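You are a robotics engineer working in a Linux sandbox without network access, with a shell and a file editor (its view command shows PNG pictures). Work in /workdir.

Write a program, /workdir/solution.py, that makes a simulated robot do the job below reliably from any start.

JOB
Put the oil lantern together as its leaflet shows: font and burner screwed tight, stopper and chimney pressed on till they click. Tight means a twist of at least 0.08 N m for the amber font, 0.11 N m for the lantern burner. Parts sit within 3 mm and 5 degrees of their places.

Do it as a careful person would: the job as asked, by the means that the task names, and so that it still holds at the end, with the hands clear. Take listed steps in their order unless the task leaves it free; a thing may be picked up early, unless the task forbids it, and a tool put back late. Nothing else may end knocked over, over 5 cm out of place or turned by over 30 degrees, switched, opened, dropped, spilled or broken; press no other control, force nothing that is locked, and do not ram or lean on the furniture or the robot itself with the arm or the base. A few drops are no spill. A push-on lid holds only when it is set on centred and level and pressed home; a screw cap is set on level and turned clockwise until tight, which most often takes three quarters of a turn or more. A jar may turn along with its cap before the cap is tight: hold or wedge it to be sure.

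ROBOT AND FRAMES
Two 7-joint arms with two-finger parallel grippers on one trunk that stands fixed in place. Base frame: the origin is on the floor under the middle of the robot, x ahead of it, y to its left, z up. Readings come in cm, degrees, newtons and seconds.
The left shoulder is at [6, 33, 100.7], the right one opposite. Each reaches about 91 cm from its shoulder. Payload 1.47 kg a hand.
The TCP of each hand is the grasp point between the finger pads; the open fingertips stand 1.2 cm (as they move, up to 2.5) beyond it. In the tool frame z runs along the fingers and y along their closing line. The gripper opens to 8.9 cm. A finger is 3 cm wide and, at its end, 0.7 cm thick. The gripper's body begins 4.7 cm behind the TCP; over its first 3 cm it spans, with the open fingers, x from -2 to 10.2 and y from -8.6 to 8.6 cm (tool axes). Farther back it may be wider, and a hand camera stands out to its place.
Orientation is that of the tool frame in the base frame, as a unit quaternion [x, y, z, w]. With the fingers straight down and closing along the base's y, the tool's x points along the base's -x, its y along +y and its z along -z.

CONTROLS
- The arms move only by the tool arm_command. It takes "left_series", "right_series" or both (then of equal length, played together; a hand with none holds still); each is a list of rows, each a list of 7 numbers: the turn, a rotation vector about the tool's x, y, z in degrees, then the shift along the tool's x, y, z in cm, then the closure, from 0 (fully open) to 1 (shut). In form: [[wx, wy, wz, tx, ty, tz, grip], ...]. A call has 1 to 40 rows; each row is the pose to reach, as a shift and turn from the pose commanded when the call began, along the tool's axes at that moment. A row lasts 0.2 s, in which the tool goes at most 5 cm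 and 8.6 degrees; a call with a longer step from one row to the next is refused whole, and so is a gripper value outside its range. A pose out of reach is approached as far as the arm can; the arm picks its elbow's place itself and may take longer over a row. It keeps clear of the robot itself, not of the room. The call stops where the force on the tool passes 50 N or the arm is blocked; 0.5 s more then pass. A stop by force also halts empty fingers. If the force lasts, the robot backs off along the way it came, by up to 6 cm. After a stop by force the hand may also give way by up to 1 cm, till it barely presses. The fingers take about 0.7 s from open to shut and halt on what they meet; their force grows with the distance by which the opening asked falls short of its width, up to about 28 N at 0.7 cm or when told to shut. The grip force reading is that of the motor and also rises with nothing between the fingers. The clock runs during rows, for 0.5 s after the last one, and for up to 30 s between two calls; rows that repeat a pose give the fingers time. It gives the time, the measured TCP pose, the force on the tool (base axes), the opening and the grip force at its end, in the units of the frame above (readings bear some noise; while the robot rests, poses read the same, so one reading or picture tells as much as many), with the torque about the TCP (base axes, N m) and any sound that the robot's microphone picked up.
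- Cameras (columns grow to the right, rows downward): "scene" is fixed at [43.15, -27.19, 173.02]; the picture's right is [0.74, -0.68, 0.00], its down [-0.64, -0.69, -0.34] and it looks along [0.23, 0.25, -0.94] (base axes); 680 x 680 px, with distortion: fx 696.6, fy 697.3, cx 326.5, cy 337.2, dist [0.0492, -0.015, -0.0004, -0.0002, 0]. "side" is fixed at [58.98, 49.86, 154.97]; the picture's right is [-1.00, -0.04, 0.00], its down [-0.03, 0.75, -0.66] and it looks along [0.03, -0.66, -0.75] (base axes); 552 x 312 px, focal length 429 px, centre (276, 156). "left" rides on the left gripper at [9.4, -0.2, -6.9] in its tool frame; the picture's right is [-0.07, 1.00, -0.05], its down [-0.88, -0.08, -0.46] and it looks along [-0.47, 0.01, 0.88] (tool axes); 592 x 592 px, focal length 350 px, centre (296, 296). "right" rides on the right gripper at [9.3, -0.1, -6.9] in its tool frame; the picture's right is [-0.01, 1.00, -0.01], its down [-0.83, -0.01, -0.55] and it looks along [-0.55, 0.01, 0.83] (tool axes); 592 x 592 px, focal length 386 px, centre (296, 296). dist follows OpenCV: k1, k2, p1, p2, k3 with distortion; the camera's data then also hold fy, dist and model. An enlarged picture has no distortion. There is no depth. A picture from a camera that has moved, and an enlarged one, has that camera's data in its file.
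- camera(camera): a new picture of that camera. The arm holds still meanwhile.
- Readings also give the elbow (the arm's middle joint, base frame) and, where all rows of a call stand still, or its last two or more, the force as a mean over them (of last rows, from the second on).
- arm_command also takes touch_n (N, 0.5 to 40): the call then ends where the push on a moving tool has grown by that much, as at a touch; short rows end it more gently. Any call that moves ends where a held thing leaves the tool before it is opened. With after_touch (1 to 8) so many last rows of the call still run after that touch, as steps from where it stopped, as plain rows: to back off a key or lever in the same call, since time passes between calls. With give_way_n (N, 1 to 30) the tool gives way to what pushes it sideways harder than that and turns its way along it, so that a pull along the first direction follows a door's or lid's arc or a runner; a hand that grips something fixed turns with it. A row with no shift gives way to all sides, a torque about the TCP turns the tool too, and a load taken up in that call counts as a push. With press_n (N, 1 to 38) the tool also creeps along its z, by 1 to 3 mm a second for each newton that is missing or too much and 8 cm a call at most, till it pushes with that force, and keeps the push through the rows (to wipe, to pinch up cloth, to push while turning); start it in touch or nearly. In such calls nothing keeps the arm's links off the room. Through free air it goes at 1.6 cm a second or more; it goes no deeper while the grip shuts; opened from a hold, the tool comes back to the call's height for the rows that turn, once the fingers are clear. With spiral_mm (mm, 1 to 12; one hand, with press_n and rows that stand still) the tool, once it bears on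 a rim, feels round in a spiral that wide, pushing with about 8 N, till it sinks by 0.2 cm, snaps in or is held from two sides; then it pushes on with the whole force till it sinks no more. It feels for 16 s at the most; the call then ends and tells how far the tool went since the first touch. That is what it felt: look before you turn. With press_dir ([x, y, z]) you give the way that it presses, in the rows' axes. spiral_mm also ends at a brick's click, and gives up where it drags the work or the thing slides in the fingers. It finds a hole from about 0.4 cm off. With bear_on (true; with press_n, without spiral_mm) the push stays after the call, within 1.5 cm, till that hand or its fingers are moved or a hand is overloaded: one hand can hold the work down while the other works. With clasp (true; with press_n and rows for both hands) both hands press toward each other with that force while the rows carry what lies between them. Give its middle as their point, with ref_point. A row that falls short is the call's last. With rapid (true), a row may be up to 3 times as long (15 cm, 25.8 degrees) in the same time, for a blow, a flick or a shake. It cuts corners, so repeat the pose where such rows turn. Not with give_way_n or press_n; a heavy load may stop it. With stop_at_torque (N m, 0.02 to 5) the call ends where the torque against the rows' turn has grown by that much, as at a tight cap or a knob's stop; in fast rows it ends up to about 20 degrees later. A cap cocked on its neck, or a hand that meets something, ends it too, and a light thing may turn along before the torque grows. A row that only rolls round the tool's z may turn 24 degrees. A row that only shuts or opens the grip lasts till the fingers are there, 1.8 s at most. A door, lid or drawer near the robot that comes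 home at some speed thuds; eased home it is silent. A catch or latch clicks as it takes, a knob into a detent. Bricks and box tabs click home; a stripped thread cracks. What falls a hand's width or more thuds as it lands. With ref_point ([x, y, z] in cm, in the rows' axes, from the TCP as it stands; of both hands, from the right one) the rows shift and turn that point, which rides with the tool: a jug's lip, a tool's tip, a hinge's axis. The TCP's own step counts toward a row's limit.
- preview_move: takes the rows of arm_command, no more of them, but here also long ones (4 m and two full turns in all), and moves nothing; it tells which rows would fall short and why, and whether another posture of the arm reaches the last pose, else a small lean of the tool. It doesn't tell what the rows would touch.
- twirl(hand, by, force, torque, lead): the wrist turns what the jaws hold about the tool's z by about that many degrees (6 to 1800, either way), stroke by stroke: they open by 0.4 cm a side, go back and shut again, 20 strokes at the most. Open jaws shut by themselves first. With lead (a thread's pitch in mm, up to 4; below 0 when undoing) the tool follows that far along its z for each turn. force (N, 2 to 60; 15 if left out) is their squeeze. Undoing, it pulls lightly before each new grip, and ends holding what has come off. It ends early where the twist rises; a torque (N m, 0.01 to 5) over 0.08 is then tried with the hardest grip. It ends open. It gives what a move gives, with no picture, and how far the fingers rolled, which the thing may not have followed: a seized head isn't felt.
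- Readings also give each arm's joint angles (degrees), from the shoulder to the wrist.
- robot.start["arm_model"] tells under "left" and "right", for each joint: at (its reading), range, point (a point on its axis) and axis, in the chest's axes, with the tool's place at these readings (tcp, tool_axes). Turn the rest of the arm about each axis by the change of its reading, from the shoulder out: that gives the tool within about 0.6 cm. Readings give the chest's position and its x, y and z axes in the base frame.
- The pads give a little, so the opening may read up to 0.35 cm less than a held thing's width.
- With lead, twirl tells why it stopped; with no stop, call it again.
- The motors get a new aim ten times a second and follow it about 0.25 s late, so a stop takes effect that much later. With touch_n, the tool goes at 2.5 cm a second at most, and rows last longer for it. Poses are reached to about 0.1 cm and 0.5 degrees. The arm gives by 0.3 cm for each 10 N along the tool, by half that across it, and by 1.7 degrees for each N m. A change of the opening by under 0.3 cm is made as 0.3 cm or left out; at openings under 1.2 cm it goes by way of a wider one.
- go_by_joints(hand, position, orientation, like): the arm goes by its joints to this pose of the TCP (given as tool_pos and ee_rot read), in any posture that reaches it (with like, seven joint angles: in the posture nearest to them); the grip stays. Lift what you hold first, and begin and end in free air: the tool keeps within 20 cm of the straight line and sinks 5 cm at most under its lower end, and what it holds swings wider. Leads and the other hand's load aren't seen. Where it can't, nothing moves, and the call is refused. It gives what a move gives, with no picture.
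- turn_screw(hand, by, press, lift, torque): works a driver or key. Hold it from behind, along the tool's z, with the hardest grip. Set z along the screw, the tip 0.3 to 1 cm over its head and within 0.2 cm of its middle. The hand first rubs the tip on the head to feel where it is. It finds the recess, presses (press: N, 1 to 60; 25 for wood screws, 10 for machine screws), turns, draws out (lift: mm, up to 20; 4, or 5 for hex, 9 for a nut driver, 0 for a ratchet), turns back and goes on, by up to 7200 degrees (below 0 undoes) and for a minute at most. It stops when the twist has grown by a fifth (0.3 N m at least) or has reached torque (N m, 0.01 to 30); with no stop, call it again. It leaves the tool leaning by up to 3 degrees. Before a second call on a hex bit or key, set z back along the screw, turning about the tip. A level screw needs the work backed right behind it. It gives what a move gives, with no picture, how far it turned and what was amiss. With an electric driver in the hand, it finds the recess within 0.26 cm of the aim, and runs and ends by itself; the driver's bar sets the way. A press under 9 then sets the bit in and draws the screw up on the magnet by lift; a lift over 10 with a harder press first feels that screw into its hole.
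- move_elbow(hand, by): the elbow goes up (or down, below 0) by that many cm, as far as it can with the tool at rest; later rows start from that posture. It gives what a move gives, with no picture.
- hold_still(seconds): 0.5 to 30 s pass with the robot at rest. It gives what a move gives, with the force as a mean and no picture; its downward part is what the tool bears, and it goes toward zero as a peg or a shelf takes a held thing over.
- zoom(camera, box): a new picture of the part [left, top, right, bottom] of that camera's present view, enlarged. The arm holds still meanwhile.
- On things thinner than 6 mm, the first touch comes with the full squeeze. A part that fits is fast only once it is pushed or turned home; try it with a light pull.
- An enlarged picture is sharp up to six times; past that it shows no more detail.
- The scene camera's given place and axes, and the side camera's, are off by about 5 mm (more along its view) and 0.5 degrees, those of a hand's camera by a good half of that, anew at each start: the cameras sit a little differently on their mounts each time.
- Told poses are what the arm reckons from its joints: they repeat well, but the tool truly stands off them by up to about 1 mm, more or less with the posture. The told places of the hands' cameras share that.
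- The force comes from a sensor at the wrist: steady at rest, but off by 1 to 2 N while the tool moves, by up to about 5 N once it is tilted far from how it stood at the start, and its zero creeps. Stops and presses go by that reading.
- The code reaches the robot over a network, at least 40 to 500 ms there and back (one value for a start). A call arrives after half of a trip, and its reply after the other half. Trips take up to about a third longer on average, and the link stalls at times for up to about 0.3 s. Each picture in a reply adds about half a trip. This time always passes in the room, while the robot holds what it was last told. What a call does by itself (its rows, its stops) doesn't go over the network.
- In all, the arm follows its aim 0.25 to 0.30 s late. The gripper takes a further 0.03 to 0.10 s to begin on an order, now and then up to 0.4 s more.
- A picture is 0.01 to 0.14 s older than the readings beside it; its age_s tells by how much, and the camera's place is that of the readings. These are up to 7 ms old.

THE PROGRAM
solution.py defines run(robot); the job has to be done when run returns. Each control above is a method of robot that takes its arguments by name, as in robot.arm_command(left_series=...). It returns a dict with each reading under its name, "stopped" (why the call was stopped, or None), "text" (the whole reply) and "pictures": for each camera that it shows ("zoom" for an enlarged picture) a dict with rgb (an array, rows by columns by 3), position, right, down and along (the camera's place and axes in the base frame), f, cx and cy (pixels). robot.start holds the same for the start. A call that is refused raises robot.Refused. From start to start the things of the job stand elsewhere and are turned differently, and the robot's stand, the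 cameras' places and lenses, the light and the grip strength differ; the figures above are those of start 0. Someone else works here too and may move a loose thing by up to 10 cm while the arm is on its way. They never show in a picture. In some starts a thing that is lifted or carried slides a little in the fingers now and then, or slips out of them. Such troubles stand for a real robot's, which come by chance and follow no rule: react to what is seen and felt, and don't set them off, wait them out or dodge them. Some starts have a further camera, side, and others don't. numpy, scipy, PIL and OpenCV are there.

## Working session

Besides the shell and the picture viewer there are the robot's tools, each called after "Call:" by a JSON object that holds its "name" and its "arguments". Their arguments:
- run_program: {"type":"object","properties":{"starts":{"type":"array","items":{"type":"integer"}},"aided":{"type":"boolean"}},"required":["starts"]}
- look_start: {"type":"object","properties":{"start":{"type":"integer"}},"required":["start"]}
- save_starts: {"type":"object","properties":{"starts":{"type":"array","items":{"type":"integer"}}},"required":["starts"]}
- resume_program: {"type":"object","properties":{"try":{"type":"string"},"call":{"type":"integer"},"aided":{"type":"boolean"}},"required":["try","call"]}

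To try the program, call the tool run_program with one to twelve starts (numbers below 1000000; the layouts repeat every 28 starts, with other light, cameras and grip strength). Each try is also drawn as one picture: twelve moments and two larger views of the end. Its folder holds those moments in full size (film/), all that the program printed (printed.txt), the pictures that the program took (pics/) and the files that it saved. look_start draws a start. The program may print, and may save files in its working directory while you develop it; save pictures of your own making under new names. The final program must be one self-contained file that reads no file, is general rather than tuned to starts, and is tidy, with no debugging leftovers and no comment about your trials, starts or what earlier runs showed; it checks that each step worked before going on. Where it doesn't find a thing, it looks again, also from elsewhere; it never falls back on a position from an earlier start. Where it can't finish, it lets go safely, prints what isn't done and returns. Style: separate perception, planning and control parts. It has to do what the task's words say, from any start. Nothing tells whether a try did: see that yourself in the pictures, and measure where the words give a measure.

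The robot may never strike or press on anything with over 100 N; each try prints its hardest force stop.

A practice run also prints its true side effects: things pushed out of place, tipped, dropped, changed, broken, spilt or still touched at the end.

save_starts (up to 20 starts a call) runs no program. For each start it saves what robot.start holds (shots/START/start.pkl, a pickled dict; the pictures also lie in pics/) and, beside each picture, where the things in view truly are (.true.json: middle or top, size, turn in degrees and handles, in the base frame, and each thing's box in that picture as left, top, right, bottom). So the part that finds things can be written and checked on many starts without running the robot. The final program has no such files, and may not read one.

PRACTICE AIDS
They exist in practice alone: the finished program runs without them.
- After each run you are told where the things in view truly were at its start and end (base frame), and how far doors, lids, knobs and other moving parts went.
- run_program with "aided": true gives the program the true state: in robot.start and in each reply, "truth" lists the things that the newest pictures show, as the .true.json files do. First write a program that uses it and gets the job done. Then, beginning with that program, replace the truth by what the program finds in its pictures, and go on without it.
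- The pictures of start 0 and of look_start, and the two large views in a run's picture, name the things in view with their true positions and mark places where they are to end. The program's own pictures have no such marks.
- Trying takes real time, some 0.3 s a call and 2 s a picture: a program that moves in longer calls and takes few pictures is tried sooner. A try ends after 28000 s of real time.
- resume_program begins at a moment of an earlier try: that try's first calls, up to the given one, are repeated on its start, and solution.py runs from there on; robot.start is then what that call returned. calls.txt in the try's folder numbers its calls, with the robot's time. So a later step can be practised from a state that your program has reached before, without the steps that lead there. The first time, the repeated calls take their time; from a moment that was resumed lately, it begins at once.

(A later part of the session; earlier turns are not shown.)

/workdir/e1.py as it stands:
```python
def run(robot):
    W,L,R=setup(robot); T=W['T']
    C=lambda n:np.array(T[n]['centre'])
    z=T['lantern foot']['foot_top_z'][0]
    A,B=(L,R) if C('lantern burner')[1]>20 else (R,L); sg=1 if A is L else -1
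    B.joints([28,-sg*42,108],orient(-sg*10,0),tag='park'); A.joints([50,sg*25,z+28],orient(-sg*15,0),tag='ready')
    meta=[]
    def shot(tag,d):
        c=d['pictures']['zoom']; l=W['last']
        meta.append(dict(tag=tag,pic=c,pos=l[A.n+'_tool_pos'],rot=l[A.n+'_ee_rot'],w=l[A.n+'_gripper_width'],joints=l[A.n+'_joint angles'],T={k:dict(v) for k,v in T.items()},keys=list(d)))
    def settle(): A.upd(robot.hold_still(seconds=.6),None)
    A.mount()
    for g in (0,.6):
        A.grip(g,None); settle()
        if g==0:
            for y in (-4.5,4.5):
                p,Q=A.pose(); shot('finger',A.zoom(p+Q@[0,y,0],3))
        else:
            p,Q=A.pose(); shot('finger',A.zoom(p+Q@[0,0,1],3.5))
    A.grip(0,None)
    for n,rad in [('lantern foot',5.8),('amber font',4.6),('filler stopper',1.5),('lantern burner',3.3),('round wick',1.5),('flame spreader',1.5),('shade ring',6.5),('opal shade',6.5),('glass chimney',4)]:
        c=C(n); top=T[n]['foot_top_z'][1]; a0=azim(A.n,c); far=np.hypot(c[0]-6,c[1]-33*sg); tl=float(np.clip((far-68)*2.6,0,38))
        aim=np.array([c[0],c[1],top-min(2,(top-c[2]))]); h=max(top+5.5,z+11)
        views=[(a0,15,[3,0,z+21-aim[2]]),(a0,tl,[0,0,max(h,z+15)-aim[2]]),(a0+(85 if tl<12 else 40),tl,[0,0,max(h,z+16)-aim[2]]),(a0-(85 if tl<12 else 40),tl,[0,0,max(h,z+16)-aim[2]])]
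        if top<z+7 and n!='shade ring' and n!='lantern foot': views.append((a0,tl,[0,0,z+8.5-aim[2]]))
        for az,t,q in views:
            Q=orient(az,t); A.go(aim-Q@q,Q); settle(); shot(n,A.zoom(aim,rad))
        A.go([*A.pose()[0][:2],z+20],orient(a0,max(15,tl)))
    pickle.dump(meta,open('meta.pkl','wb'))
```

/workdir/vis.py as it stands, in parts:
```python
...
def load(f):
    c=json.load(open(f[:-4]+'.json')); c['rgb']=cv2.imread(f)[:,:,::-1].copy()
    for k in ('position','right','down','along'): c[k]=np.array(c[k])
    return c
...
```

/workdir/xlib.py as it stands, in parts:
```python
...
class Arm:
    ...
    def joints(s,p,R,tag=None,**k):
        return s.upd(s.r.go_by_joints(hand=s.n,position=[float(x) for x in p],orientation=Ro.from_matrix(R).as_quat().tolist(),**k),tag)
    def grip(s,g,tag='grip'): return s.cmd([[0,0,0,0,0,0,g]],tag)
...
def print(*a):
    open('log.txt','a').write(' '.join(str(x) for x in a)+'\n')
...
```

View /workdir/v/a.png

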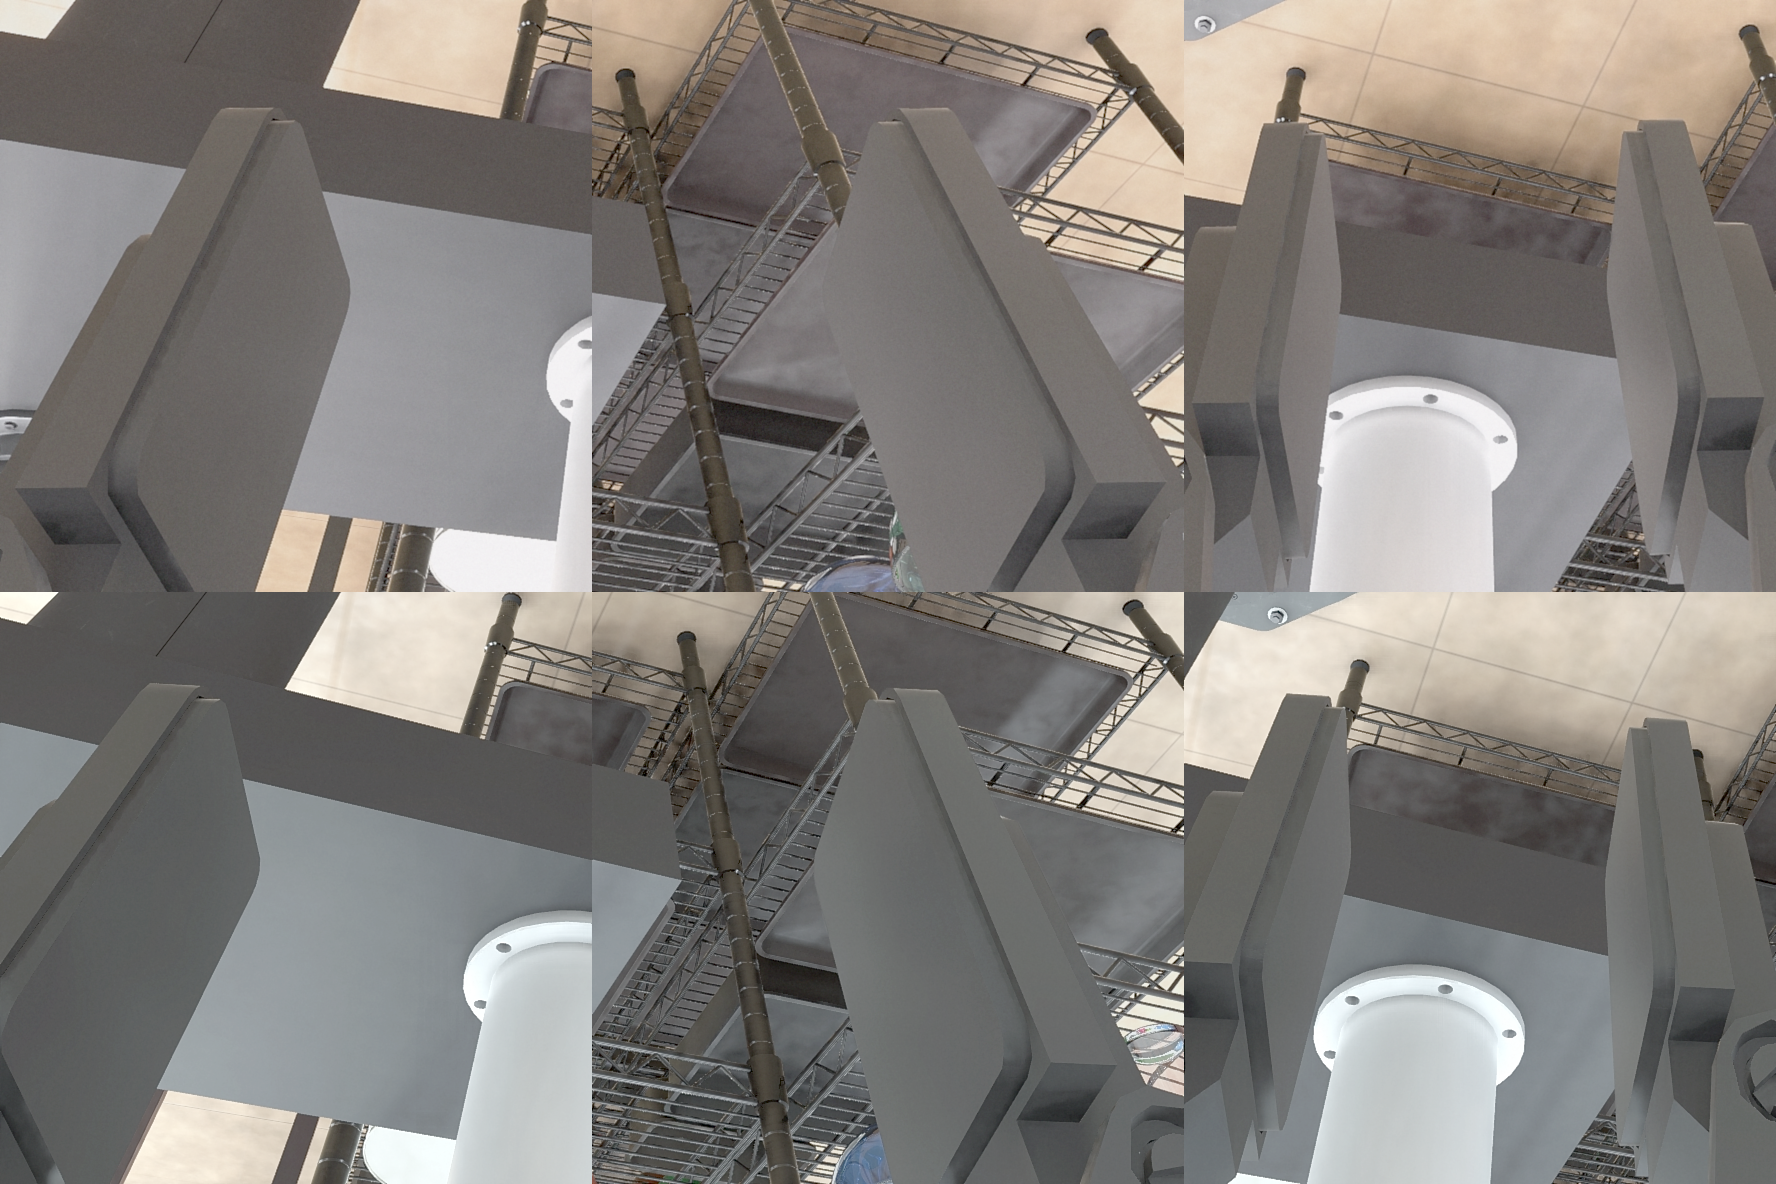

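View /workdir/v/b.png

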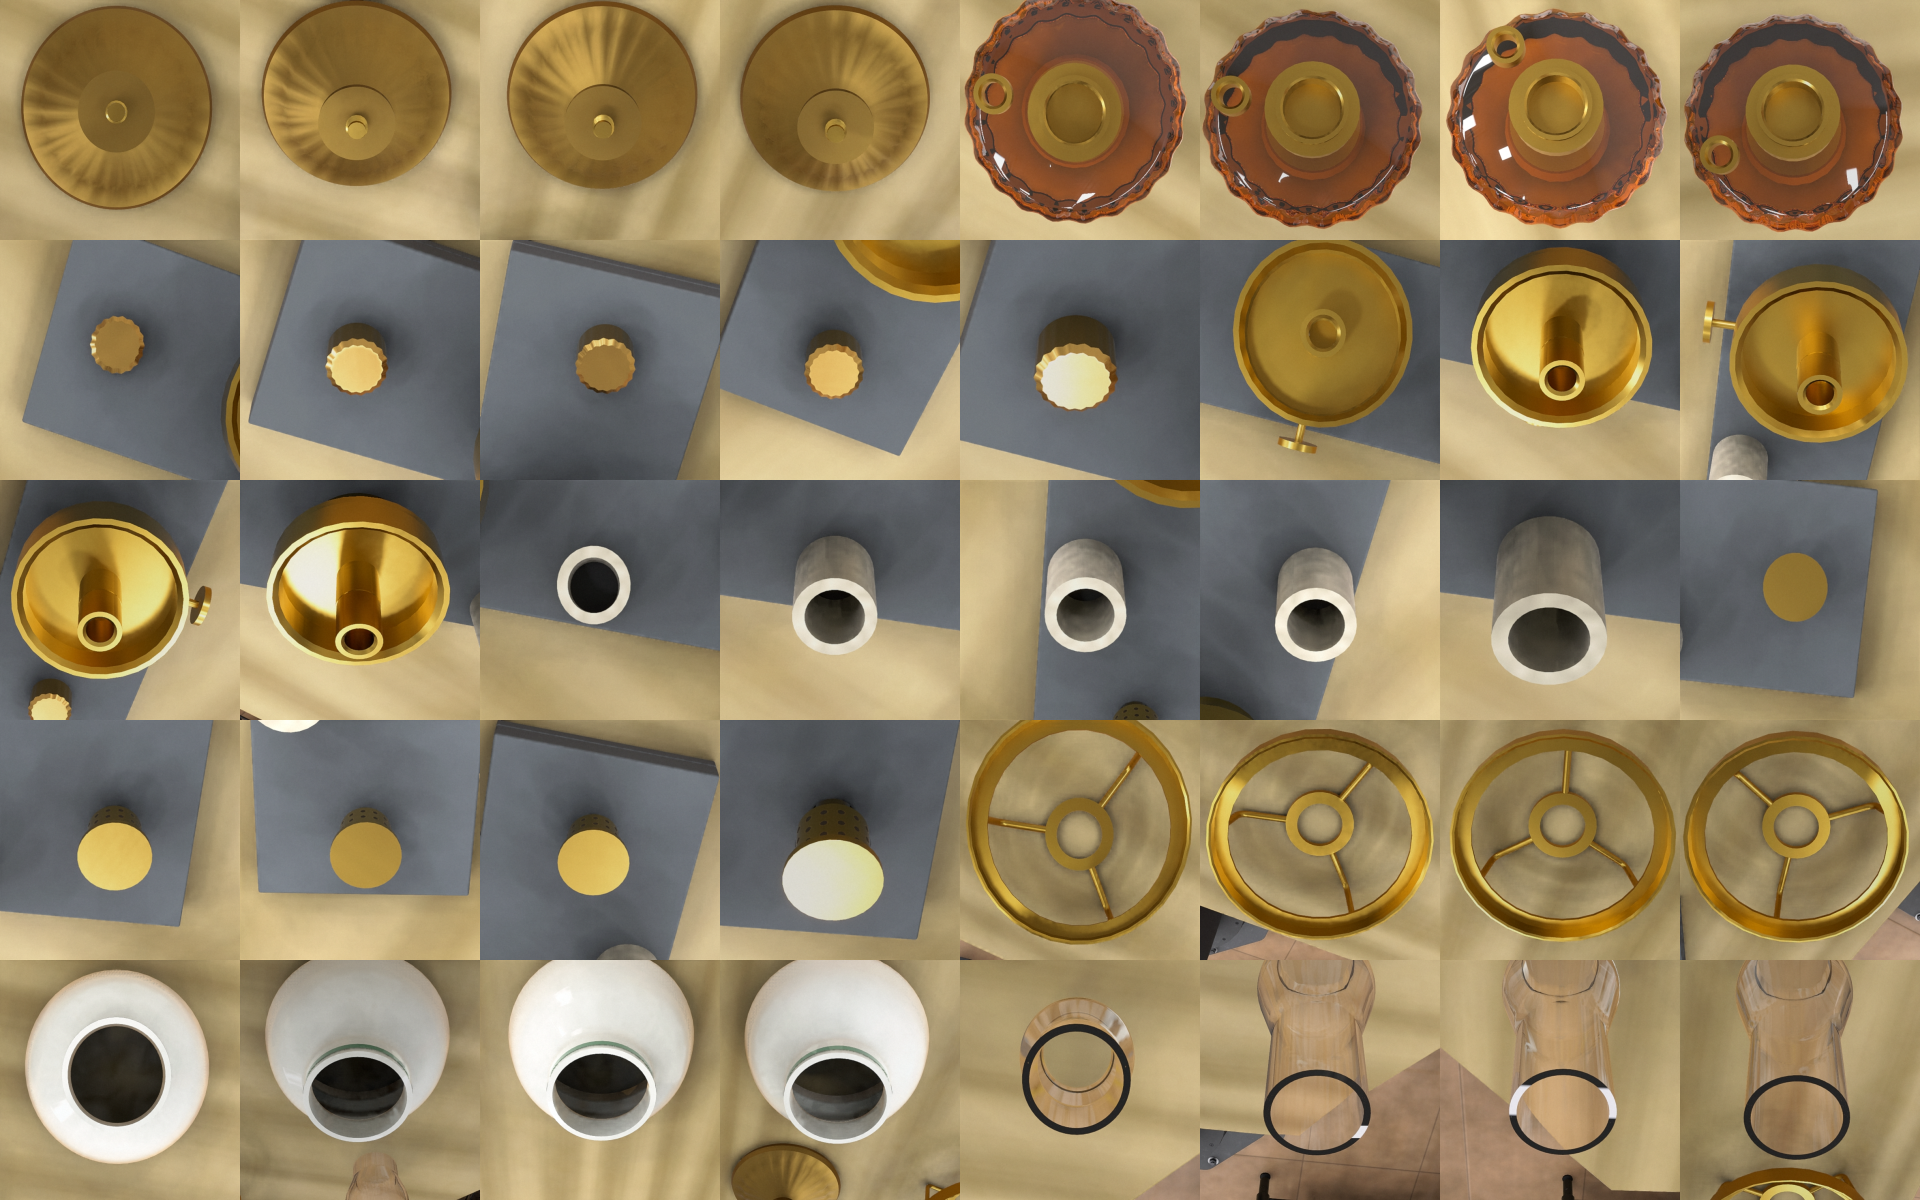

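```bash
mkdir -p /workdir/src && cd /workdir && cat > src/a_head.py <<'E'
"""Assembles the oil lantern in the order of its leaflet.

Lengths are in cm, angles in degrees, forces in N. The file has five parts: models of
the kit and the hand, perception, planning, control, and the job itself.
"""
from dataclasses import dataclass, field

import cv2
import numpy as np
from scipy.spatial import ConvexHull
from scipy.spatial.transform import Rotation

UP = np.array([0.0, 0.0, 1.0])


class Trouble(Exception):
    """A step could not be done."""


def unit(v):
    return v / np.linalg.norm(v, axis=-1, keepdims=True)


def heading(azimuth):
    a = np.radians(azimuth)
    return np.stack([np.cos(a), np.sin(a), np.zeros_like(a)], -1)


def azimuth_of(v):
    return float(np.degrees(np.arctan2(v[1], v[0])))


def wrap(angle, period=360.0):
    return (angle + period / 2) % period - period / 2


def rotation(vector):
    return Rotation.from_rotvec(vector, degrees=True).as_matrix()


def swing(a, b):
    """The smallest rotation that takes the unit vector a to b."""
    axis = np.cross(a, b)
    size = np.linalg.norm(axis)
    if size < 1e-9:
        return np.eye(3) if a @ b > 0 else np.diag([1.0, -1.0, -1.0])
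    return rotation(axis / size * np.degrees(np.arctan2(size, a @ b)))


def angle_between(a, b):
    return float(np.degrees(np.arccos(np.clip(a @ b, -1, 1))))


def flat(v):
    return np.linalg.norm(np.asarray(v)[..., :2], axis=-1)


@dataclass
class Pose:
    """A frame: its origin and, as columns, its axes."""
    p: np.ndarray
    R: np.ndarray = field(default_factory=lambda: np.eye(3))

    def __matmul__(self, other):
        return Pose(self.p + self.R @ other.p, self.R @ other.R)

    def inverse(self):
        return Pose(-self.R.T @ self.p, self.R.T)

    def out(self, points):
        return np.asarray(points, float) @ self.R.T + self.p

    def into(self, points):
        return (np.asarray(points, float) - self.p) @ self.R

    def shifted(self, by):
        return Pose(self.p + by, self.R)

    def turned(self, R, about):
        return Pose(about + R @ (self.p - about), R @ self.R)

    @property
    def axis(self):
        return self.R[:, 2]

    @property
    def lean(self):
        return angle_between(self.axis, UP)

E
cat > src/c_edges.py <<'E'

# ----------------------------------------------------------------------------------------
# Perception
# ----------------------------------------------------------------------------------------

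class View:
    """A picture with the camera that took it."""

    def __init__(self, picture, correction=None):
        axes = np.column_stack([picture["right"], picture["down"], picture["along"]])
        self.camera = Pose(np.array(picture["position"], float), Rotation.from_matrix(axes).as_matrix())
        if correction is not None:
            self.camera = self.camera @ correction
        self.f = picture["f"]
        self.centre = np.array([picture["cx"], picture["cy"]]) - 0.5
        self.rgb = np.asarray(picture["rgb"])
        self.tones = np.sqrt(self.rgb.astype(np.float32) * 255 + 500)
        self.size = np.array(self.rgb.shape[1::-1])
        self.hand = None
        self._blurred = {}

    def project(self, points):
        q = self.camera.into(points)
        return self.centre + self.f * q[..., :2] / np.maximum(q[..., 2:], 0.1)

    def shows(self, points, margin=4):
        uv = self.project(points)
        return np.all((uv >= margin) & (uv <= self.size - 1 - margin), axis=-1)

    def pixels_per_cm(self, point):
        return self.f / max(self.camera.into(point)[2], 1.0)

    def blurred(self, sigma):
        sigma = round(sigma * 4) / 4
        if sigma not in self._blurred:
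            self._blurred[sigma] = cv2.GaussianBlur(self.tones, (0, 0), max(sigma, 0.3))
        return self._blurred[sigma]

    def outline(self, points, tangents):
        """Pixels and unit normals of points on edges."""
        uv = self.project(points)
        along = unit(self.project(points + 0.01 * tangents) - uv + 1e-12)
        return uv, np.stack([-along[..., 1], along[..., 0]], -1)


def sample(image, uv):
    uv = uv.astype(np.float32)
    return cv2.remap(image, uv[..., 0], uv[..., 1], cv2.INTER_LINEAR, borderMode=cv2.BORDER_REPLICATE)


def edge_field(image, half):
    """Edge direction at each pixel as (cos, sin) of twice its angle; faint edges count less."""
    gx = cv2.Scharr(image, cv2.CV_32F, 1, 0) / 32
    gy = cv2.Scharr(image, cv2.CV_32F, 0, 1) / 32
    xx, yy, xy = (gx * gx).sum(2), (gy * gy).sum(2), (gx * gy).sum(2)
    return np.dstack([xx - yy, 2 * xy]) / (xx + yy + half ** 2)[..., None]


def nearest_edges(view, uv, normals, reach):
    """Offset in pixels and weight of the likeliest edge along each normal."""
    steps = np.arange(-np.ceil(reach) - 2, np.ceil(reach) + 2.5)
    sideways = np.stack([normals[:, 1], -normals[:, 0]], -1)[:, None]
    line = uv[:, None] + steps[None, :, None] * normals[:, None]
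    lanes = [sample(view.blurred(1.0), line + k * sideways) for k in (-2, 0, 2)]
    profile = sum(lanes) / 3
    across = np.linalg.norm(profile[:, 2:] - profile[:, :-2], axis=2) / 2
    along = np.linalg.norm(lanes[2] - lanes[0], axis=2)[:, 2:-2] / 4
    before, here, after = across[:, :-2], across[:, 1:-1], across[:, 2:]
    peak = (here >= before) & (here > after) & (along < 0.5 * here)
    offsets = steps[2:-2] + np.clip(0.5 * (after - before) / (2 * here - before - after + 1e-6), -0.5, 0.5)
    merit = peak * here / (here + 6.0) * np.exp(-1.5 * (offsets / reach) ** 2)
    rows, best = np.arange(len(uv)), merit.argmax(1)
    strength = here[rows, best] * (merit[rows, best] > 0)
    return offsets[rows, best], strength ** 2 / (strength ** 2 + 2.0 ** 2)


def fit_edges(models, sigma, reaches):
    """Finds the parameters that lay model edges on the edges of pictures.

    models holds pairs of a view and a function from the parameters to points and tangents.
    The parameters start at zero, with the prior spread sigma. reaches are the search widths
    of the rounds. Returns the parameters and the share of the model that lies on edges.
    """
    sigma = np.asarray(sigma, float)
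    x = np.zeros(len(sigma))
    for reach in reaches:
        normal, pull, hits = np.diag(sigma ** -2.0), -x / sigma ** 2, []
        for view, model in models:
            points, tangents = model(x)
            uv, normals = view.outline(points, tangents)
            density = view.pixels_per_cm(points.mean(0))
            width = max(reach * density, 2.0)
            offset, weight = nearest_edges(view, uv, normals, width)
            hits.append(weight * (abs(offset) < max(1.0, 0.022 * density)))
            slope = np.stack([((view.project(model(x + d)[0]) - uv) * normals).sum(1) / d.sum()
                              for d in np.diag(sigma * 1e-2)], 1)
            weight = weight / (1 + (2.5 * offset / width) ** 2) / (2.0 + 0.04 * density) ** 2
            normal += slope.T @ (slope * weight[:, None])
            pull += slope.T @ (weight * offset)
        x = x + np.linalg.solve(normal, pull)
    return x, float(np.concatenate(hits).mean())


def unhidden(view, points, bodies):
    """Which points the camera sees past the bodies (pairs of shape and pose) and its own hand."""
    seen = view.shows(points)
    depth = np.arange(0.07, 14.0, 0.09)
    rays = points[:, None] + depth[None, :, None] * unit(view.camera.p - points)[:, None]
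    for shape, pose in bodies:
        if shape.opaque:
            seen &= ~(shape.distance(pose.into(rays)) < -0.02).any(1)
    if view.hand is not None:
        tool, width = view.hand
        seen &= ~fingers_hide(tool.into(view.camera.p), tool.into(points), width)
    return seen


def visible_edges(view, shape, pose, others=()):
    points, tangents = shape.edges(pose.into(view.camera.p))
    seen = unhidden(view, pose.out(points), [(shape, pose), *others])
    return points[seen], tangents[seen]


def best_shifts(view, points, tangents, axes, span, count=3):
    """The shifts along two axes, within span, at which the edges agree best with the picture."""
    step = max(0.045, span / 28)
    density = view.pixels_per_cm(points.mean(0))
    blur = max(1.0, 0.55 * step * density)
    directions = edge_field(view.blurred(blur), 3.0 / blur)
    keep = slice(None, None, max(1, len(points) // 260))
    points, tangents = points[keep], tangents[keep]
    _, n = view.outline(points, tangents)
    wanted = np.stack([n[:, 0] ** 2 - n[:, 1] ** 2, 2 * n[:, 0] * n[:, 1]], -1)
    ticks = np.arange(-round(span / step), round(span / step) + 1) * step
    shifts = np.stack(np.meshgrid(ticks, ticks), -1).reshape(-1, 2) @ np.asarray(axes, float)
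    moved = points[None] + shifts[:, None]
    score = ((sample(directions, view.project(moved)) * wanted).sum(2) * view.shows(moved)).mean(1)
    grid = score.reshape(len(ticks), -1).astype(np.float32)
    peaks = np.flatnonzero(grid >= cv2.dilate(grid, np.ones((5, 5))))
    peaks = peaks[np.argsort(-score[peaks])][:count]
    return [shifts[k] for k in peaks if k == peaks[0] or score[k] > 0.7 * score[peaks[0]]]


def fit_pose(view, shape, guess, span, rise=0.1, lean=0.01, pivot=0.0, others=(), axes=np.eye(3)[:2]):
    """The pose of a part near guess, and the share of its edges that the picture confirms.

    It is sought within span along the two axes. rise and lean are the spreads allowed for
    the shift across those axes and for the tilt about the point at height pivot on its axis.
    """
    points, tangents = visible_edges(view, shape, guess, others)
    if len(points) < 25:
        return guess, 0.0
    frame = np.array([axes[0], axes[1], np.cross(axes[0], axes[1])])

    def placed(start, x):
        turn = rotation(x[3] * start.R[:, 0] + x[4] * start.R[:, 1])
        return start.turned(turn, start.out([0, 0, pivot])).shifted(x[:3] @ frame)

    def refine(start):
        local, along = visible_edges(view, shape, start, others)
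        if len(local) < 25:
            return start, 0.0

        def model(x):
            pose = placed(start, x)
            return pose.out(local), along @ pose.R.T
        x, share = fit_edges([(view, model)], [0.5, 0.5, rise, lean, lean], (0.12, 0.1, 0.07, 0.05, 0.04, 0.03, 0.03))
        return placed(start, x), share

    shifts = best_shifts(view, guess.out(points), tangents @ guess.R.T, axes, span)
    return max((refine(guess.shifted(shift)) for shift in shifts), key=lambda result: result[1])

E
cat > src/b_models.py <<'E'

# ----------------------------------------------------------------------------------------
# Models of the kit and the hand
# ----------------------------------------------------------------------------------------

class Shape:
    """A turned part, standing on its origin. All pairs are (radius, height).

    section is the outline of its solid, rims are its sharp circular edges, and walls are
    the stretches of its side whose silhouette shows clearly.
    """
    CELL = 0.02
    MARGIN = 4.0

    def __init__(self, scale, section, rims, walls=(), opaque=True):
        self.section = np.array(section, float) * scale
        self.rims = np.array(rims, float) * scale
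        self.walls = [np.array(wall, float) * scale for wall in walls]
        self.opaque = opaque
        self.radius, self.height = self.section.max(0)
        cells = np.array([self.height + 2 * self.MARGIN, self.radius + self.MARGIN]) / self.CELL
        solid = np.zeros(cells.astype(int), np.uint8)
        cv2.fillPoly(solid, [np.round((self.section + [0, self.MARGIN]) / self.CELL).astype(np.int32)], 1)
        depth = np.maximum(cv2.distanceTransform(solid, cv2.DIST_L2, 5) - 1, 0)
        self._distance = (cv2.distanceTransform(1 - solid, cv2.DIST_L2, 5) - depth) * self.CELL

    def distance(self, points):
        """Signed distance of points in the part's frame from its surface, capped near MARGIN."""
        rows, columns = self._distance.shape
        r = np.minimum(np.hypot(points[..., 0], points[..., 1]) / self.CELL + 0.5, columns - 1)
        z = np.clip((points[..., 2] + self.MARGIN) / self.CELL + 0.5, 0, rows - 1)
        return self._distance[z.astype(int), r.astype(int)]

    def edges(self, eye):
        """Points and tangents on the rims, and on the silhouette as seen from eye."""
        points, tangents = [], []
        for r, z in self.rims:
            angles = np.linspace(0, 360, int(50 + 25 * r), endpoint=False)
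            points.append(r * heading(angles) + z * UP)
            tangents.append(heading(angles + 90))
        for wall in self.walls:
            for (r0, z0), (r1, z1) in zip(wall, wall[1:]):
                grazing = (r0 + (eye[2] - z0) * (r1 - r0) / (z1 - z0)) / max(flat(eye), 1e-6)
                if abs(grazing) > 0.9:
                    continue
                for side in (-1, 1):
                    out = heading(azimuth_of(eye) + side * np.degrees(np.arccos(grazing)))
                    low, high = r0 * out + z0 * UP, r1 * out + z1 * UP
                    shares = np.linspace(0.1, 0.9, int(6 + 5 * (z1 - z0)))[:, None]
                    points.append(low + shares * (high - low))
                    tangents.append(np.tile(unit(high - low), (len(shares), 1)))
        return np.vstack(points), np.vstack(tangents)


KIT = {
    "foot": dict(
        section=[(0, 0), (4.9, 0), (4.9, 0.45), (4.7, 0.7), (2.2, 1.7), (1.15, 2.5), (1.15, 2.95), (1.75, 3.35),
                 (1.75, 3.8), (0.45, 3.8), (0.45, 4.5), (0.38, 4.6), (0, 4.6)],
        rims=[(4.9, 0.45), (1.75, 3.8), (0.38, 4.6)]),
    "font": dict(
        section=[(0, 0), (1.9, 0), (1.9, 0.9), (3.6, 1.9), (4.3, 3.5), (3.8, 4.8), (1.63, 5.3), (1.63, 6.68),
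                 (1.21, 6.68), (1.21, 7.05), (1.0, 7.05), (1.0, 6.0), (0, 6.0)],
        rims=[(1.63, 6.68), (1.21, 7.05), (1.63, 5.3)], walls=[[(1.63, 5.3), (1.63, 6.68)]]),
    "stopper": dict(
        section=[(0, 0), (0.42, 0), (0.42, 0.55), (0.7, 0.55), (0.7, 1.42), (0.58, 1.55), (0, 1.55)],
        rims=[(0.68, 0.55), (0.68, 1.42), (0.57, 1.55)], walls=[[(0.69, 0.55), (0.69, 1.42)]]),
    "ring": dict(
        section=[(4.7, 2.6), (5.6, 2.6), (5.6, 3.75), (5.35, 3.75), (5.35, 2.85), (4.7, 2.85)],
        rims=[(5.6, 3.75), (4.7, 2.85), (1.89, 0.33), (1.28, 0.33)]),
    "burner": dict(
        section=[(0, 0), (0.95, 0), (0.95, 0.75), (1.38, 0.75), (1.42, 1.2), (1.95, 2.1), (2.38, 2.55), (2.38, 3.8),
                 (2.05, 3.8), (2.05, 2.7), (0.55, 2.7), (0.55, 5.3), (0.35, 5.3), (0.35, 4.0), (0, 4.0)],
        rims=[(2.38, 3.8), (0.55, 5.3), (2.38, 2.55)]),
    "wick": dict(
        section=[(0.64, 0), (0.93, 0), (0.93, 2.3), (0.64, 2.3)],
        rims=[(0.93, 0), (0.93, 2.3), (0.64, 2.3)], walls=[[(0.93, 0), (0.93, 2.3)]]),
    "spreader": dict(
        section=[(0, 0), (0.31, 0), (0.31, 1.1), (0.64, 1.1), (0.64, 2.3), (0.81, 2.35), (0.81, 2.5), (0, 2.5)],
        rims=[(0.81, 2.5), (0.64, 1.1)], walls=[[(0.64, 1.1), (0.64, 2.3)]]),
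    "chimney": dict(
        section=[(1.8, 0), (2.0, 0), (2.0, 1.35), (2.45, 2.7), (2.7, 3.9), (2.5, 5.0), (2.05, 6.5), (1.68, 8.2),
                 (1.6, 13.0), (1.4, 13.0), (1.48, 8.2), (2.5, 3.9), (1.8, 1.35)],
        rims=[(1.6, 13.0), (1.4, 13.0)], opaque=False),
    "shade": dict(
        section=[(4.9, 0), (5.2, 0), (5.2, 1.1), (5.85, 2.4), (5.2, 4.2), (4.2, 5.5), (2.9, 6.5), (2.6, 7.0),
                 (2.6, 8.4), (2.35, 8.4), (2.35, 6.8), (4.9, 4.1), (5.5, 2.4), (4.9, 1.1)],
        rims=[(2.6, 8.4), (2.35, 8.4)]),
}


def fingertip(width):
    """How far the fingertips stand beyond the TCP at an opening."""
    return np.sqrt(5.5 ** 2 - (width / 2 - 0.889) ** 2) - 3.004


def finger_boxes(width):
    """Opposite corners of boxes round the pads, their backs and the knuckles, in the tool frame."""
    y, z = width / 2, fingertip(width)
    one = [((-1.55, y, z - 4.0), (1.55, y + 0.72, z)),
           ((-0.85, y, z - 4.0), (0.85, y + 1.4, z - 0.6)),
           ((-1.5, y - 0.1, z - 5.2), (1.5, y + 2.3, z - 3.8)),
           ((-1.5, min(y, 1.3), -9.5), (1.5, y + 4.4, z - 5.2))]
    return [np.sort(np.array(box) * [1, side, 1], axis=0) for box in one for side in (-1, 1)]


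def fingers_hide(eye, points, width):
    hidden = np.zeros(len(points), bool)
    for low, high in finger_boxes(width):
        a, b = (low - eye) / (points - eye + 1e-9), (high - eye) / (points - eye + 1e-9)
        enter, leave = np.minimum(a, b).max(1), np.maximum(a, b).min(1)
        hidden |= (enter < leave) & (enter < 1)
    return hidden

E
cat > build <<'E'
#!/bin/bash
cd /workdir; cat src/[a-z]_*.py > lib.py
E
chmod +x build; ./build
cat > ds.py <<'E'
import pickle
from lib import *
def dataset(s):
    M=pickle.load(open(f'runs/013_start{s}/meta.pkl','rb')); T=M[0]['T']
    k=np.mean([T['glass chimney']['size'][2]/13,T['opal shade']['size'][0]/11.83,T['shade ring']['size'][0]/11.23,T['lantern foot']['size'][0]/9.8])
    for m in M:
        m['tool']=Pose(np.array(m['pos']),Rotation.from_quat(m['rot']).as_matrix()); m['name']=m['tag'].split()[-1]
        if m['tag']!='finger':
            t=m['T'][m['tag']]; p=np.array([*t['centre'][:2],t['foot_top_z'][0]])
            if m['name']=='burner': p-=.4*k*heading(t['yaw']-90)
            m['true']=Pose(p); m['yaw']=t['yaw']
    return M,k
def draw(view,shape,pose,others=(),im=None,col=(0,0,255)):
    im=view.rgb[:,:,::-1].copy() if im is None else im
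    P,_=visible_edges(view,shape,pose,others)
    for u in view.project(pose.out(P)): cv2.circle(im,tuple(int(x) for x in np.round(u*16)),14,col,-1,cv2.LINE_AA,4)
    return im
def sheet(ims,cols,size,out='v/a.png'):
    ims=[cv2.resize(i,(size,size),interpolation=cv2.INTER_AREA) for i in ims]
    while len(ims)%cols: ims.append(ims[0]*0)
    cv2.imwrite(out,np.vstack([np.hstack(ims[i:i+cols]) for i in range(0,len(ims),cols)]))
np.set_printoptions(precision=3,suppress=True,linewidth=170)
E
cat > t1.py <<'E'
from ds import *
from scipy.optimize import least_squares
OUT={}
for s in (0,2,5,11):
    M,k=dataset(s); S={n:Shape(k,**KIT[n]) for n in KIT}; obs=[]; q={}
    for i,m in enumerate(M[3:]):
        v=View(m['pic']); v.hand=(m['tool'],m['w']); n=m['name']
        pose,sh=fit_pose(v,S[n],m['true'],1.0,rise=.5); q.setdefault(n,[]).append(round(sh,2))
        top=S[n].height if n!='foot' else 2
        if sh>.4: obs.append((n+str(m['true'].p[:2]),v,v.camera.into(pose.out([0,0,top])),m['true'].out([0,0,top])))
    print(s,k,q)
    names=sorted({o[0] for o in obs})
    def res(x):
        c=Pose(x[:3],rotation(x[3:6])); r=[x[:3]/.3*.02,x[3:6]/.3*.02,x[6:]*.1]
        for n,v,pc,tr in obs:
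            j=names.index(n); e=(v.camera@c).into(tr+x[6+3*j:9+3*j])-pc; d=unit(pc); r.append(e-.9*d*(e@d))
        return np.concatenate(r)
    f=least_squares(res,np.zeros(6+3*len(names)),loss='soft_l1',f_scale=.03)
    print(f.x[:6],'rms',np.sqrt(np.mean(f.fun[6+3*len(names):]**2)),np.median(abs(f.fun[6+3*len(names):])))
    for j,n in enumerate(names): print('  ',n[:8],f.x[6+3*j:9+3*j],end='')
    print(); OUT[s]=f.x[:6]
pickle.dump(OUT,open('cal0.pkl','wb'))
E
time python3 t1.py
```

```text
0 0.9986981646341877 {'foot': [0.64, 0.44, 0.72, 0.76], 'font': [0.4, 0.72, 0.77, 0.77], 'stopper': [0.67, 0.83, 0.76, 0.84, 0.86], 'burner': [0.8, 0.79, 0.81, 0.86, 0.73], 'wick': [0.96, 0.97, 0.98, 0.98, 0.96], 'spreader': [0.98, 0.86, 0.77, 0.84, 0.88], 'ring': [0.75, 0.55, 0.6, 0.62], 'shade': [0.36, 0.77, 0.75, 0.83], 'chimney': [1.0, 0.98, 0.97, 1.0]}
[ 0.029 -0.144  0.14  -0.548 -0.06  -0.021] rms 0.015387040781391992 0.008297623558789857
   burner[5 [0.063 0.126 0.054]   chimney[ [0.08  0.132 0.04 ]   font[79. [0.021 0.24  0.198]   foot[ 73 [0.097 0.192 0.027]   ring[ 56 [0.116 0.109 0.066]   shade[ 7 [0.041 0.158 0.068]   spreader [0.075 0.16  0.158]   stopper[ [0.067 0.162 0.154]   wick[59. [0.031 0.199 0.061]
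2 1.0314013384284832 {'foot': [0.85, 0.66, 0.81, 0.62], 'font': [0.7, 0.71, 0.74, 0.69], 'stopper': [0.68, 0.78, 0.66, 0.77, 0.82], 'burner': [0.82, 0.84, 0.81, 0.83, 0.84], 'wick': [1.0, 0.99, 0.99, 0.98, 0.99], 'spreader': [0.98, 0.7, 0.86, 0.66, 0.73], 'ring': [0.75, 0.52, 0.5, 0.57], 'shade': [0.33, 0.75, 0.8, 0.33], 'chimney': [1.0, 0.97, 0.98, 1.0]}
[-0.015  0.172  0.208  0.153  0.315 -0.943] rms 0.019732884148837743 0.011938333034277559
   burner[7 [-0.054  0.01   0.048]   chimney[ [0.03  0.048 0.045]   font[83. [-0.013 -0.069  0.195]   foot[71. [-0.005 -0.014 -0.013]   ring[53. [-0.018 -0.009 -0.067]   shade[ 4 [0.024 0.047 0.07 ]   spreader [0.009 0.02  0.078]   stopper[ [0.04  0.056 0.111]   wick[68. [0.038 0.068 0.039]
5 1.0382918100560208 {'foot': [0.59, 0.63, 0.6, 0.55], 'font': [0.31, 0.4, 0.39, 0.46], 'stopper': [0.64, 0.75, 0.74, 0.81, 0.87], 'burner': [0.56, 0.48, 0.41, 0.49, 0.57], 'wick': [0.96, 0.98, 0.97, 0.98, 0.99], 'spreader': [0.99, 0.71, 0.68, 0.7, 0.81], 'ring': [0.36, 0.34, 0.31, 0.33], 'shade': [0.37, 0.55, 0.5, 0.39], 'chimney': [0.41, 1.0, 0.97, 0.51]}
[ 0.011  0.038  0.434 -0.635 -0.139 -0.039] rms 0.03680031693174122 0.015137051507640324
   burner[5 [0.104 0.049 0.066]   chimney[ [ 0.073 -0.011  0.106]   font[ 65 [ 0.059 -0.04   0.116]   foot[ 68 [ 0.142 -0.008  0.357]   shade[73 [0.168 0.104 0.104]   spreader [0.1   0.115 0.158]   stopper[ [0.142 0.093 0.243]   wick[53. [0.122 0.07  0.143]
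11 1.0137742413272537 {'foot': [0.39, 0.87, 0.82, 0.82], 'font': [0.69, 0.7, 0.71, 0.69], 'stopper': [0.78, 0.84, 0.76, 0.75, 0.88], 'burner': [0.85, 0.84, 0.81, 0.85, 0.34], 'wick': [0.99, 0.98, 0.98, 0.98, 0.98], 'spreader': [0.98, 0.67, 0.67, 0.68, 0.73], 'ring': [0.74, 0.55, 0.54, 0.6], 'shade': [0.84, 0.86, 0.8, 0.87], 'chimney': [0.42, 0.46, 0.44, 0.46]}
[ 0.16   0.224 -0.234  0.386 -0.2   -0.08 ] rms 0.024461315429112715 0.009585350001949433
   burner[5 [-0.012 -0.009 -0.029]   chimney[ [0.004 0.072 0.134]   font[71. [-0.046  0.039  0.029]   foot[74. [ 0.008  0.017 -0.118]   ring[55. [-0.025  0.009  0.01 ]   shade[ 7 [-0.008  0.021 -0.006]   spreader [ 0.001 -0.05   0.008]   stopper[ [ 0.021 -0.03   0.117]   wick[56. [-0.003  0.002 -0.006]
real	0m13.009s
user	0m12.746s
sys	0m0.690s
```

```bash
cd /workdir && cat > t2.py <<'E'
from ds import *
CAL=pickle.load(open('cal0.pkl','rb'))
maps={}
for s in (0,2,11):
    M,k=dataset(s); S={n:Shape(k,**KIT[n]) for n in KIT}; c=Pose(CAL[s][:3],rotation(CAL[s][3:]))
    for i,m in enumerate(M[3:]):
        v=View(m['pic'],c); v.hand=(m['tool'],m['w']); n=m['name']
        if n in('wick','stopper','spreader'): continue
        pose,sh=fit_pose(v,S[n],m['true'].shifted([0,0,.1]),.4,rise=.03)
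        if sh<.5: continue
        r=np.arange(.1,6.2,.015); z=np.arange(S[n].height/k+.5,-.5,-.03); a=np.arange(0,360,6.)
        H=heading(a); E=edge_field(v.blurred(1.),2.); out=[]
        for zz in z:
            P=pose.out(k*(r[:,None,None]*H+zz*UP)); uv,nn=v.outline(P,heading(a+90)[None])
            w=np.stack([nn[...,0]**2-nn[...,1]**2,2*nn[...,0]*nn[...,1]],-1)
            g=np.linalg.norm(sample(v.blurred(.75),uv+.7*nn)-sample(v.blurred(.75),uv-.7*nn),axis=2)
            pk=(g>np.roll(g,1,0))&(g>=np.roll(g,-1,0))
            out.append(((sample(E,uv)*w).sum(2).clip(0)**2*pk*v.shows(P)).mean(1))
        maps.setdefault(n,[]).append(np.array(out))
ims=[]
for n,L in maps.items():
    h=min(len(x) for x in L); A=cv2.GaussianBlur(np.mean([x[:h] for x in L],0),(0,0),.7); top=np.array(KIT[n]['section']).max(0)[1]+.5
    pk=np.argwhere((A>=cv2.dilate(A,np.ones((11,7))))&(A>.09))
    print(n,len(L),[(round(.1+.015*j,2),round(top-.03*i,2),round(A[i,j],2)) for i,j in sorted(pk.tolist(),key=lambda p:-A[p[0],p[1]])[:14]].__repr__().replace('np.float64',''))
    im=cv2.cvtColor((np.clip(A*3.5,0,1)**.8*255).astype(np.uint8),cv2.COLOR_GRAY2BGR); im=cv2.resize(im,None,fx=1,fy=2)
    sec=np.array(KIT[n]['section']); cv2.polylines(im,[np.round(np.c_[(sec[:,0]-.1)/.015,(top-sec[:,1])/.015]).astype(np.int32)],True,(0,0,200))
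    im=im[:,:int((sec[:,0].max()+.3)/.015)]
    ims.append(np.vstack([im,np.zeros((940-len(im),im.shape[1],3),np.uint8)]))
cv2.imwrite('v/a.png',np.hstack(ims))
E
time python3 t2.py
```

```text
foot 8 [(4.9, (0.45), (0.43)), (4.72, (0.78), (0.4)), (1.74, (3.87), (0.25)), (0.49, (3.99), (0.21)), (0.49, (4.2), (0.21)), (0.39, (4.65), (0.2)), (4.76, (1.26), (0.13)), (4.87, (-0.06), (0.11))]
font 10 [(0.98, (7.01), (0.32)), (1.63, (6.74), (0.27)), (1.06, (7.13), (0.25)), (0.97, (6.17), (0.22)), (1.01, (5.51), (0.18)), (1.03, (5.3), (0.18)), (1.04, (5.03), (0.18)), (4.27, (3.71), (0.16)), (4.1, (4.37), (0.16)), (4.37, (3.11), (0.15)), (4.39, (2.84), (0.14)), (4.0, (5.0), (0.14)), (3.92, (5.27), (0.14)), (3.69, (4.97), (0.14))]
burner 9 [(2.37, (3.76), (0.36)), (2.21, (3.76), (0.35)), (0.43, (5.29), (0.35)), (2.06, (3.61), (0.34)), (0.56, (5.29), (0.33)), (0.35, (5.2), (0.33)), (2.35, (2.44), (0.16)), (2.06, (2.8), (0.16)), (0.44, (5.02), (0.15)), (0.58, (2.8), (0.14)), (2.25, (3.31), (0.14)), (0.56, (4.81), (0.13)), (0.56, (4.06), (0.12)), (0.56, (5.02), (0.12))]
ring 5 [(1.29, (0.35), (0.4)), (1.93, (0.35), (0.38)), (4.7, (2.84), (0.33)), (5.38, (3.62), (0.29)), (5.48, (3.71), (0.27)), (5.57, (3.74), (0.25)), (5.41, (3.83), (0.19)), (5.45, (3.5), (0.19)), (5.38, (2.84), (0.18)), (5.56, (2.57), (0.15)), (1.17, (-0.01), (0.14)), (6.19, (0.53), (0.13)), (5.66, (3.23), (0.13)), (1.15, (0.35), (0.13))]
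chimney 8 [(1.58, (12.99), (0.4)), (1.38, (12.99), (0.37)), (1.33, (13.29), (0.11)), (1.47, (13.14), (0.11)), (1.51, (12.84), (0.11)), (1.48, (8.13), (0.09))]
shade 5 [(2.33, (8.39), (0.28)), (2.6, (8.42), (0.23)), (2.37, (6.92), (0.22)), (2.68, (7.88), (0.15)), (2.29, (8.81), (0.14)), (2.4, (7.91), (0.13)), (2.58, (8.06), (0.13)), (2.53, (6.56), (0.13)), (2.42, (7.7), (0.12)), (5.68, (2.36), (0.12)), (2.47, (7.31), (0.12)), (2.6, (6.44), (0.11)), (6.19, (0.08), (0.11)), (2.23, (8.18), (0.11))]
real	0m58.328s
user	0m58.338s
sys	0m0.172s
```

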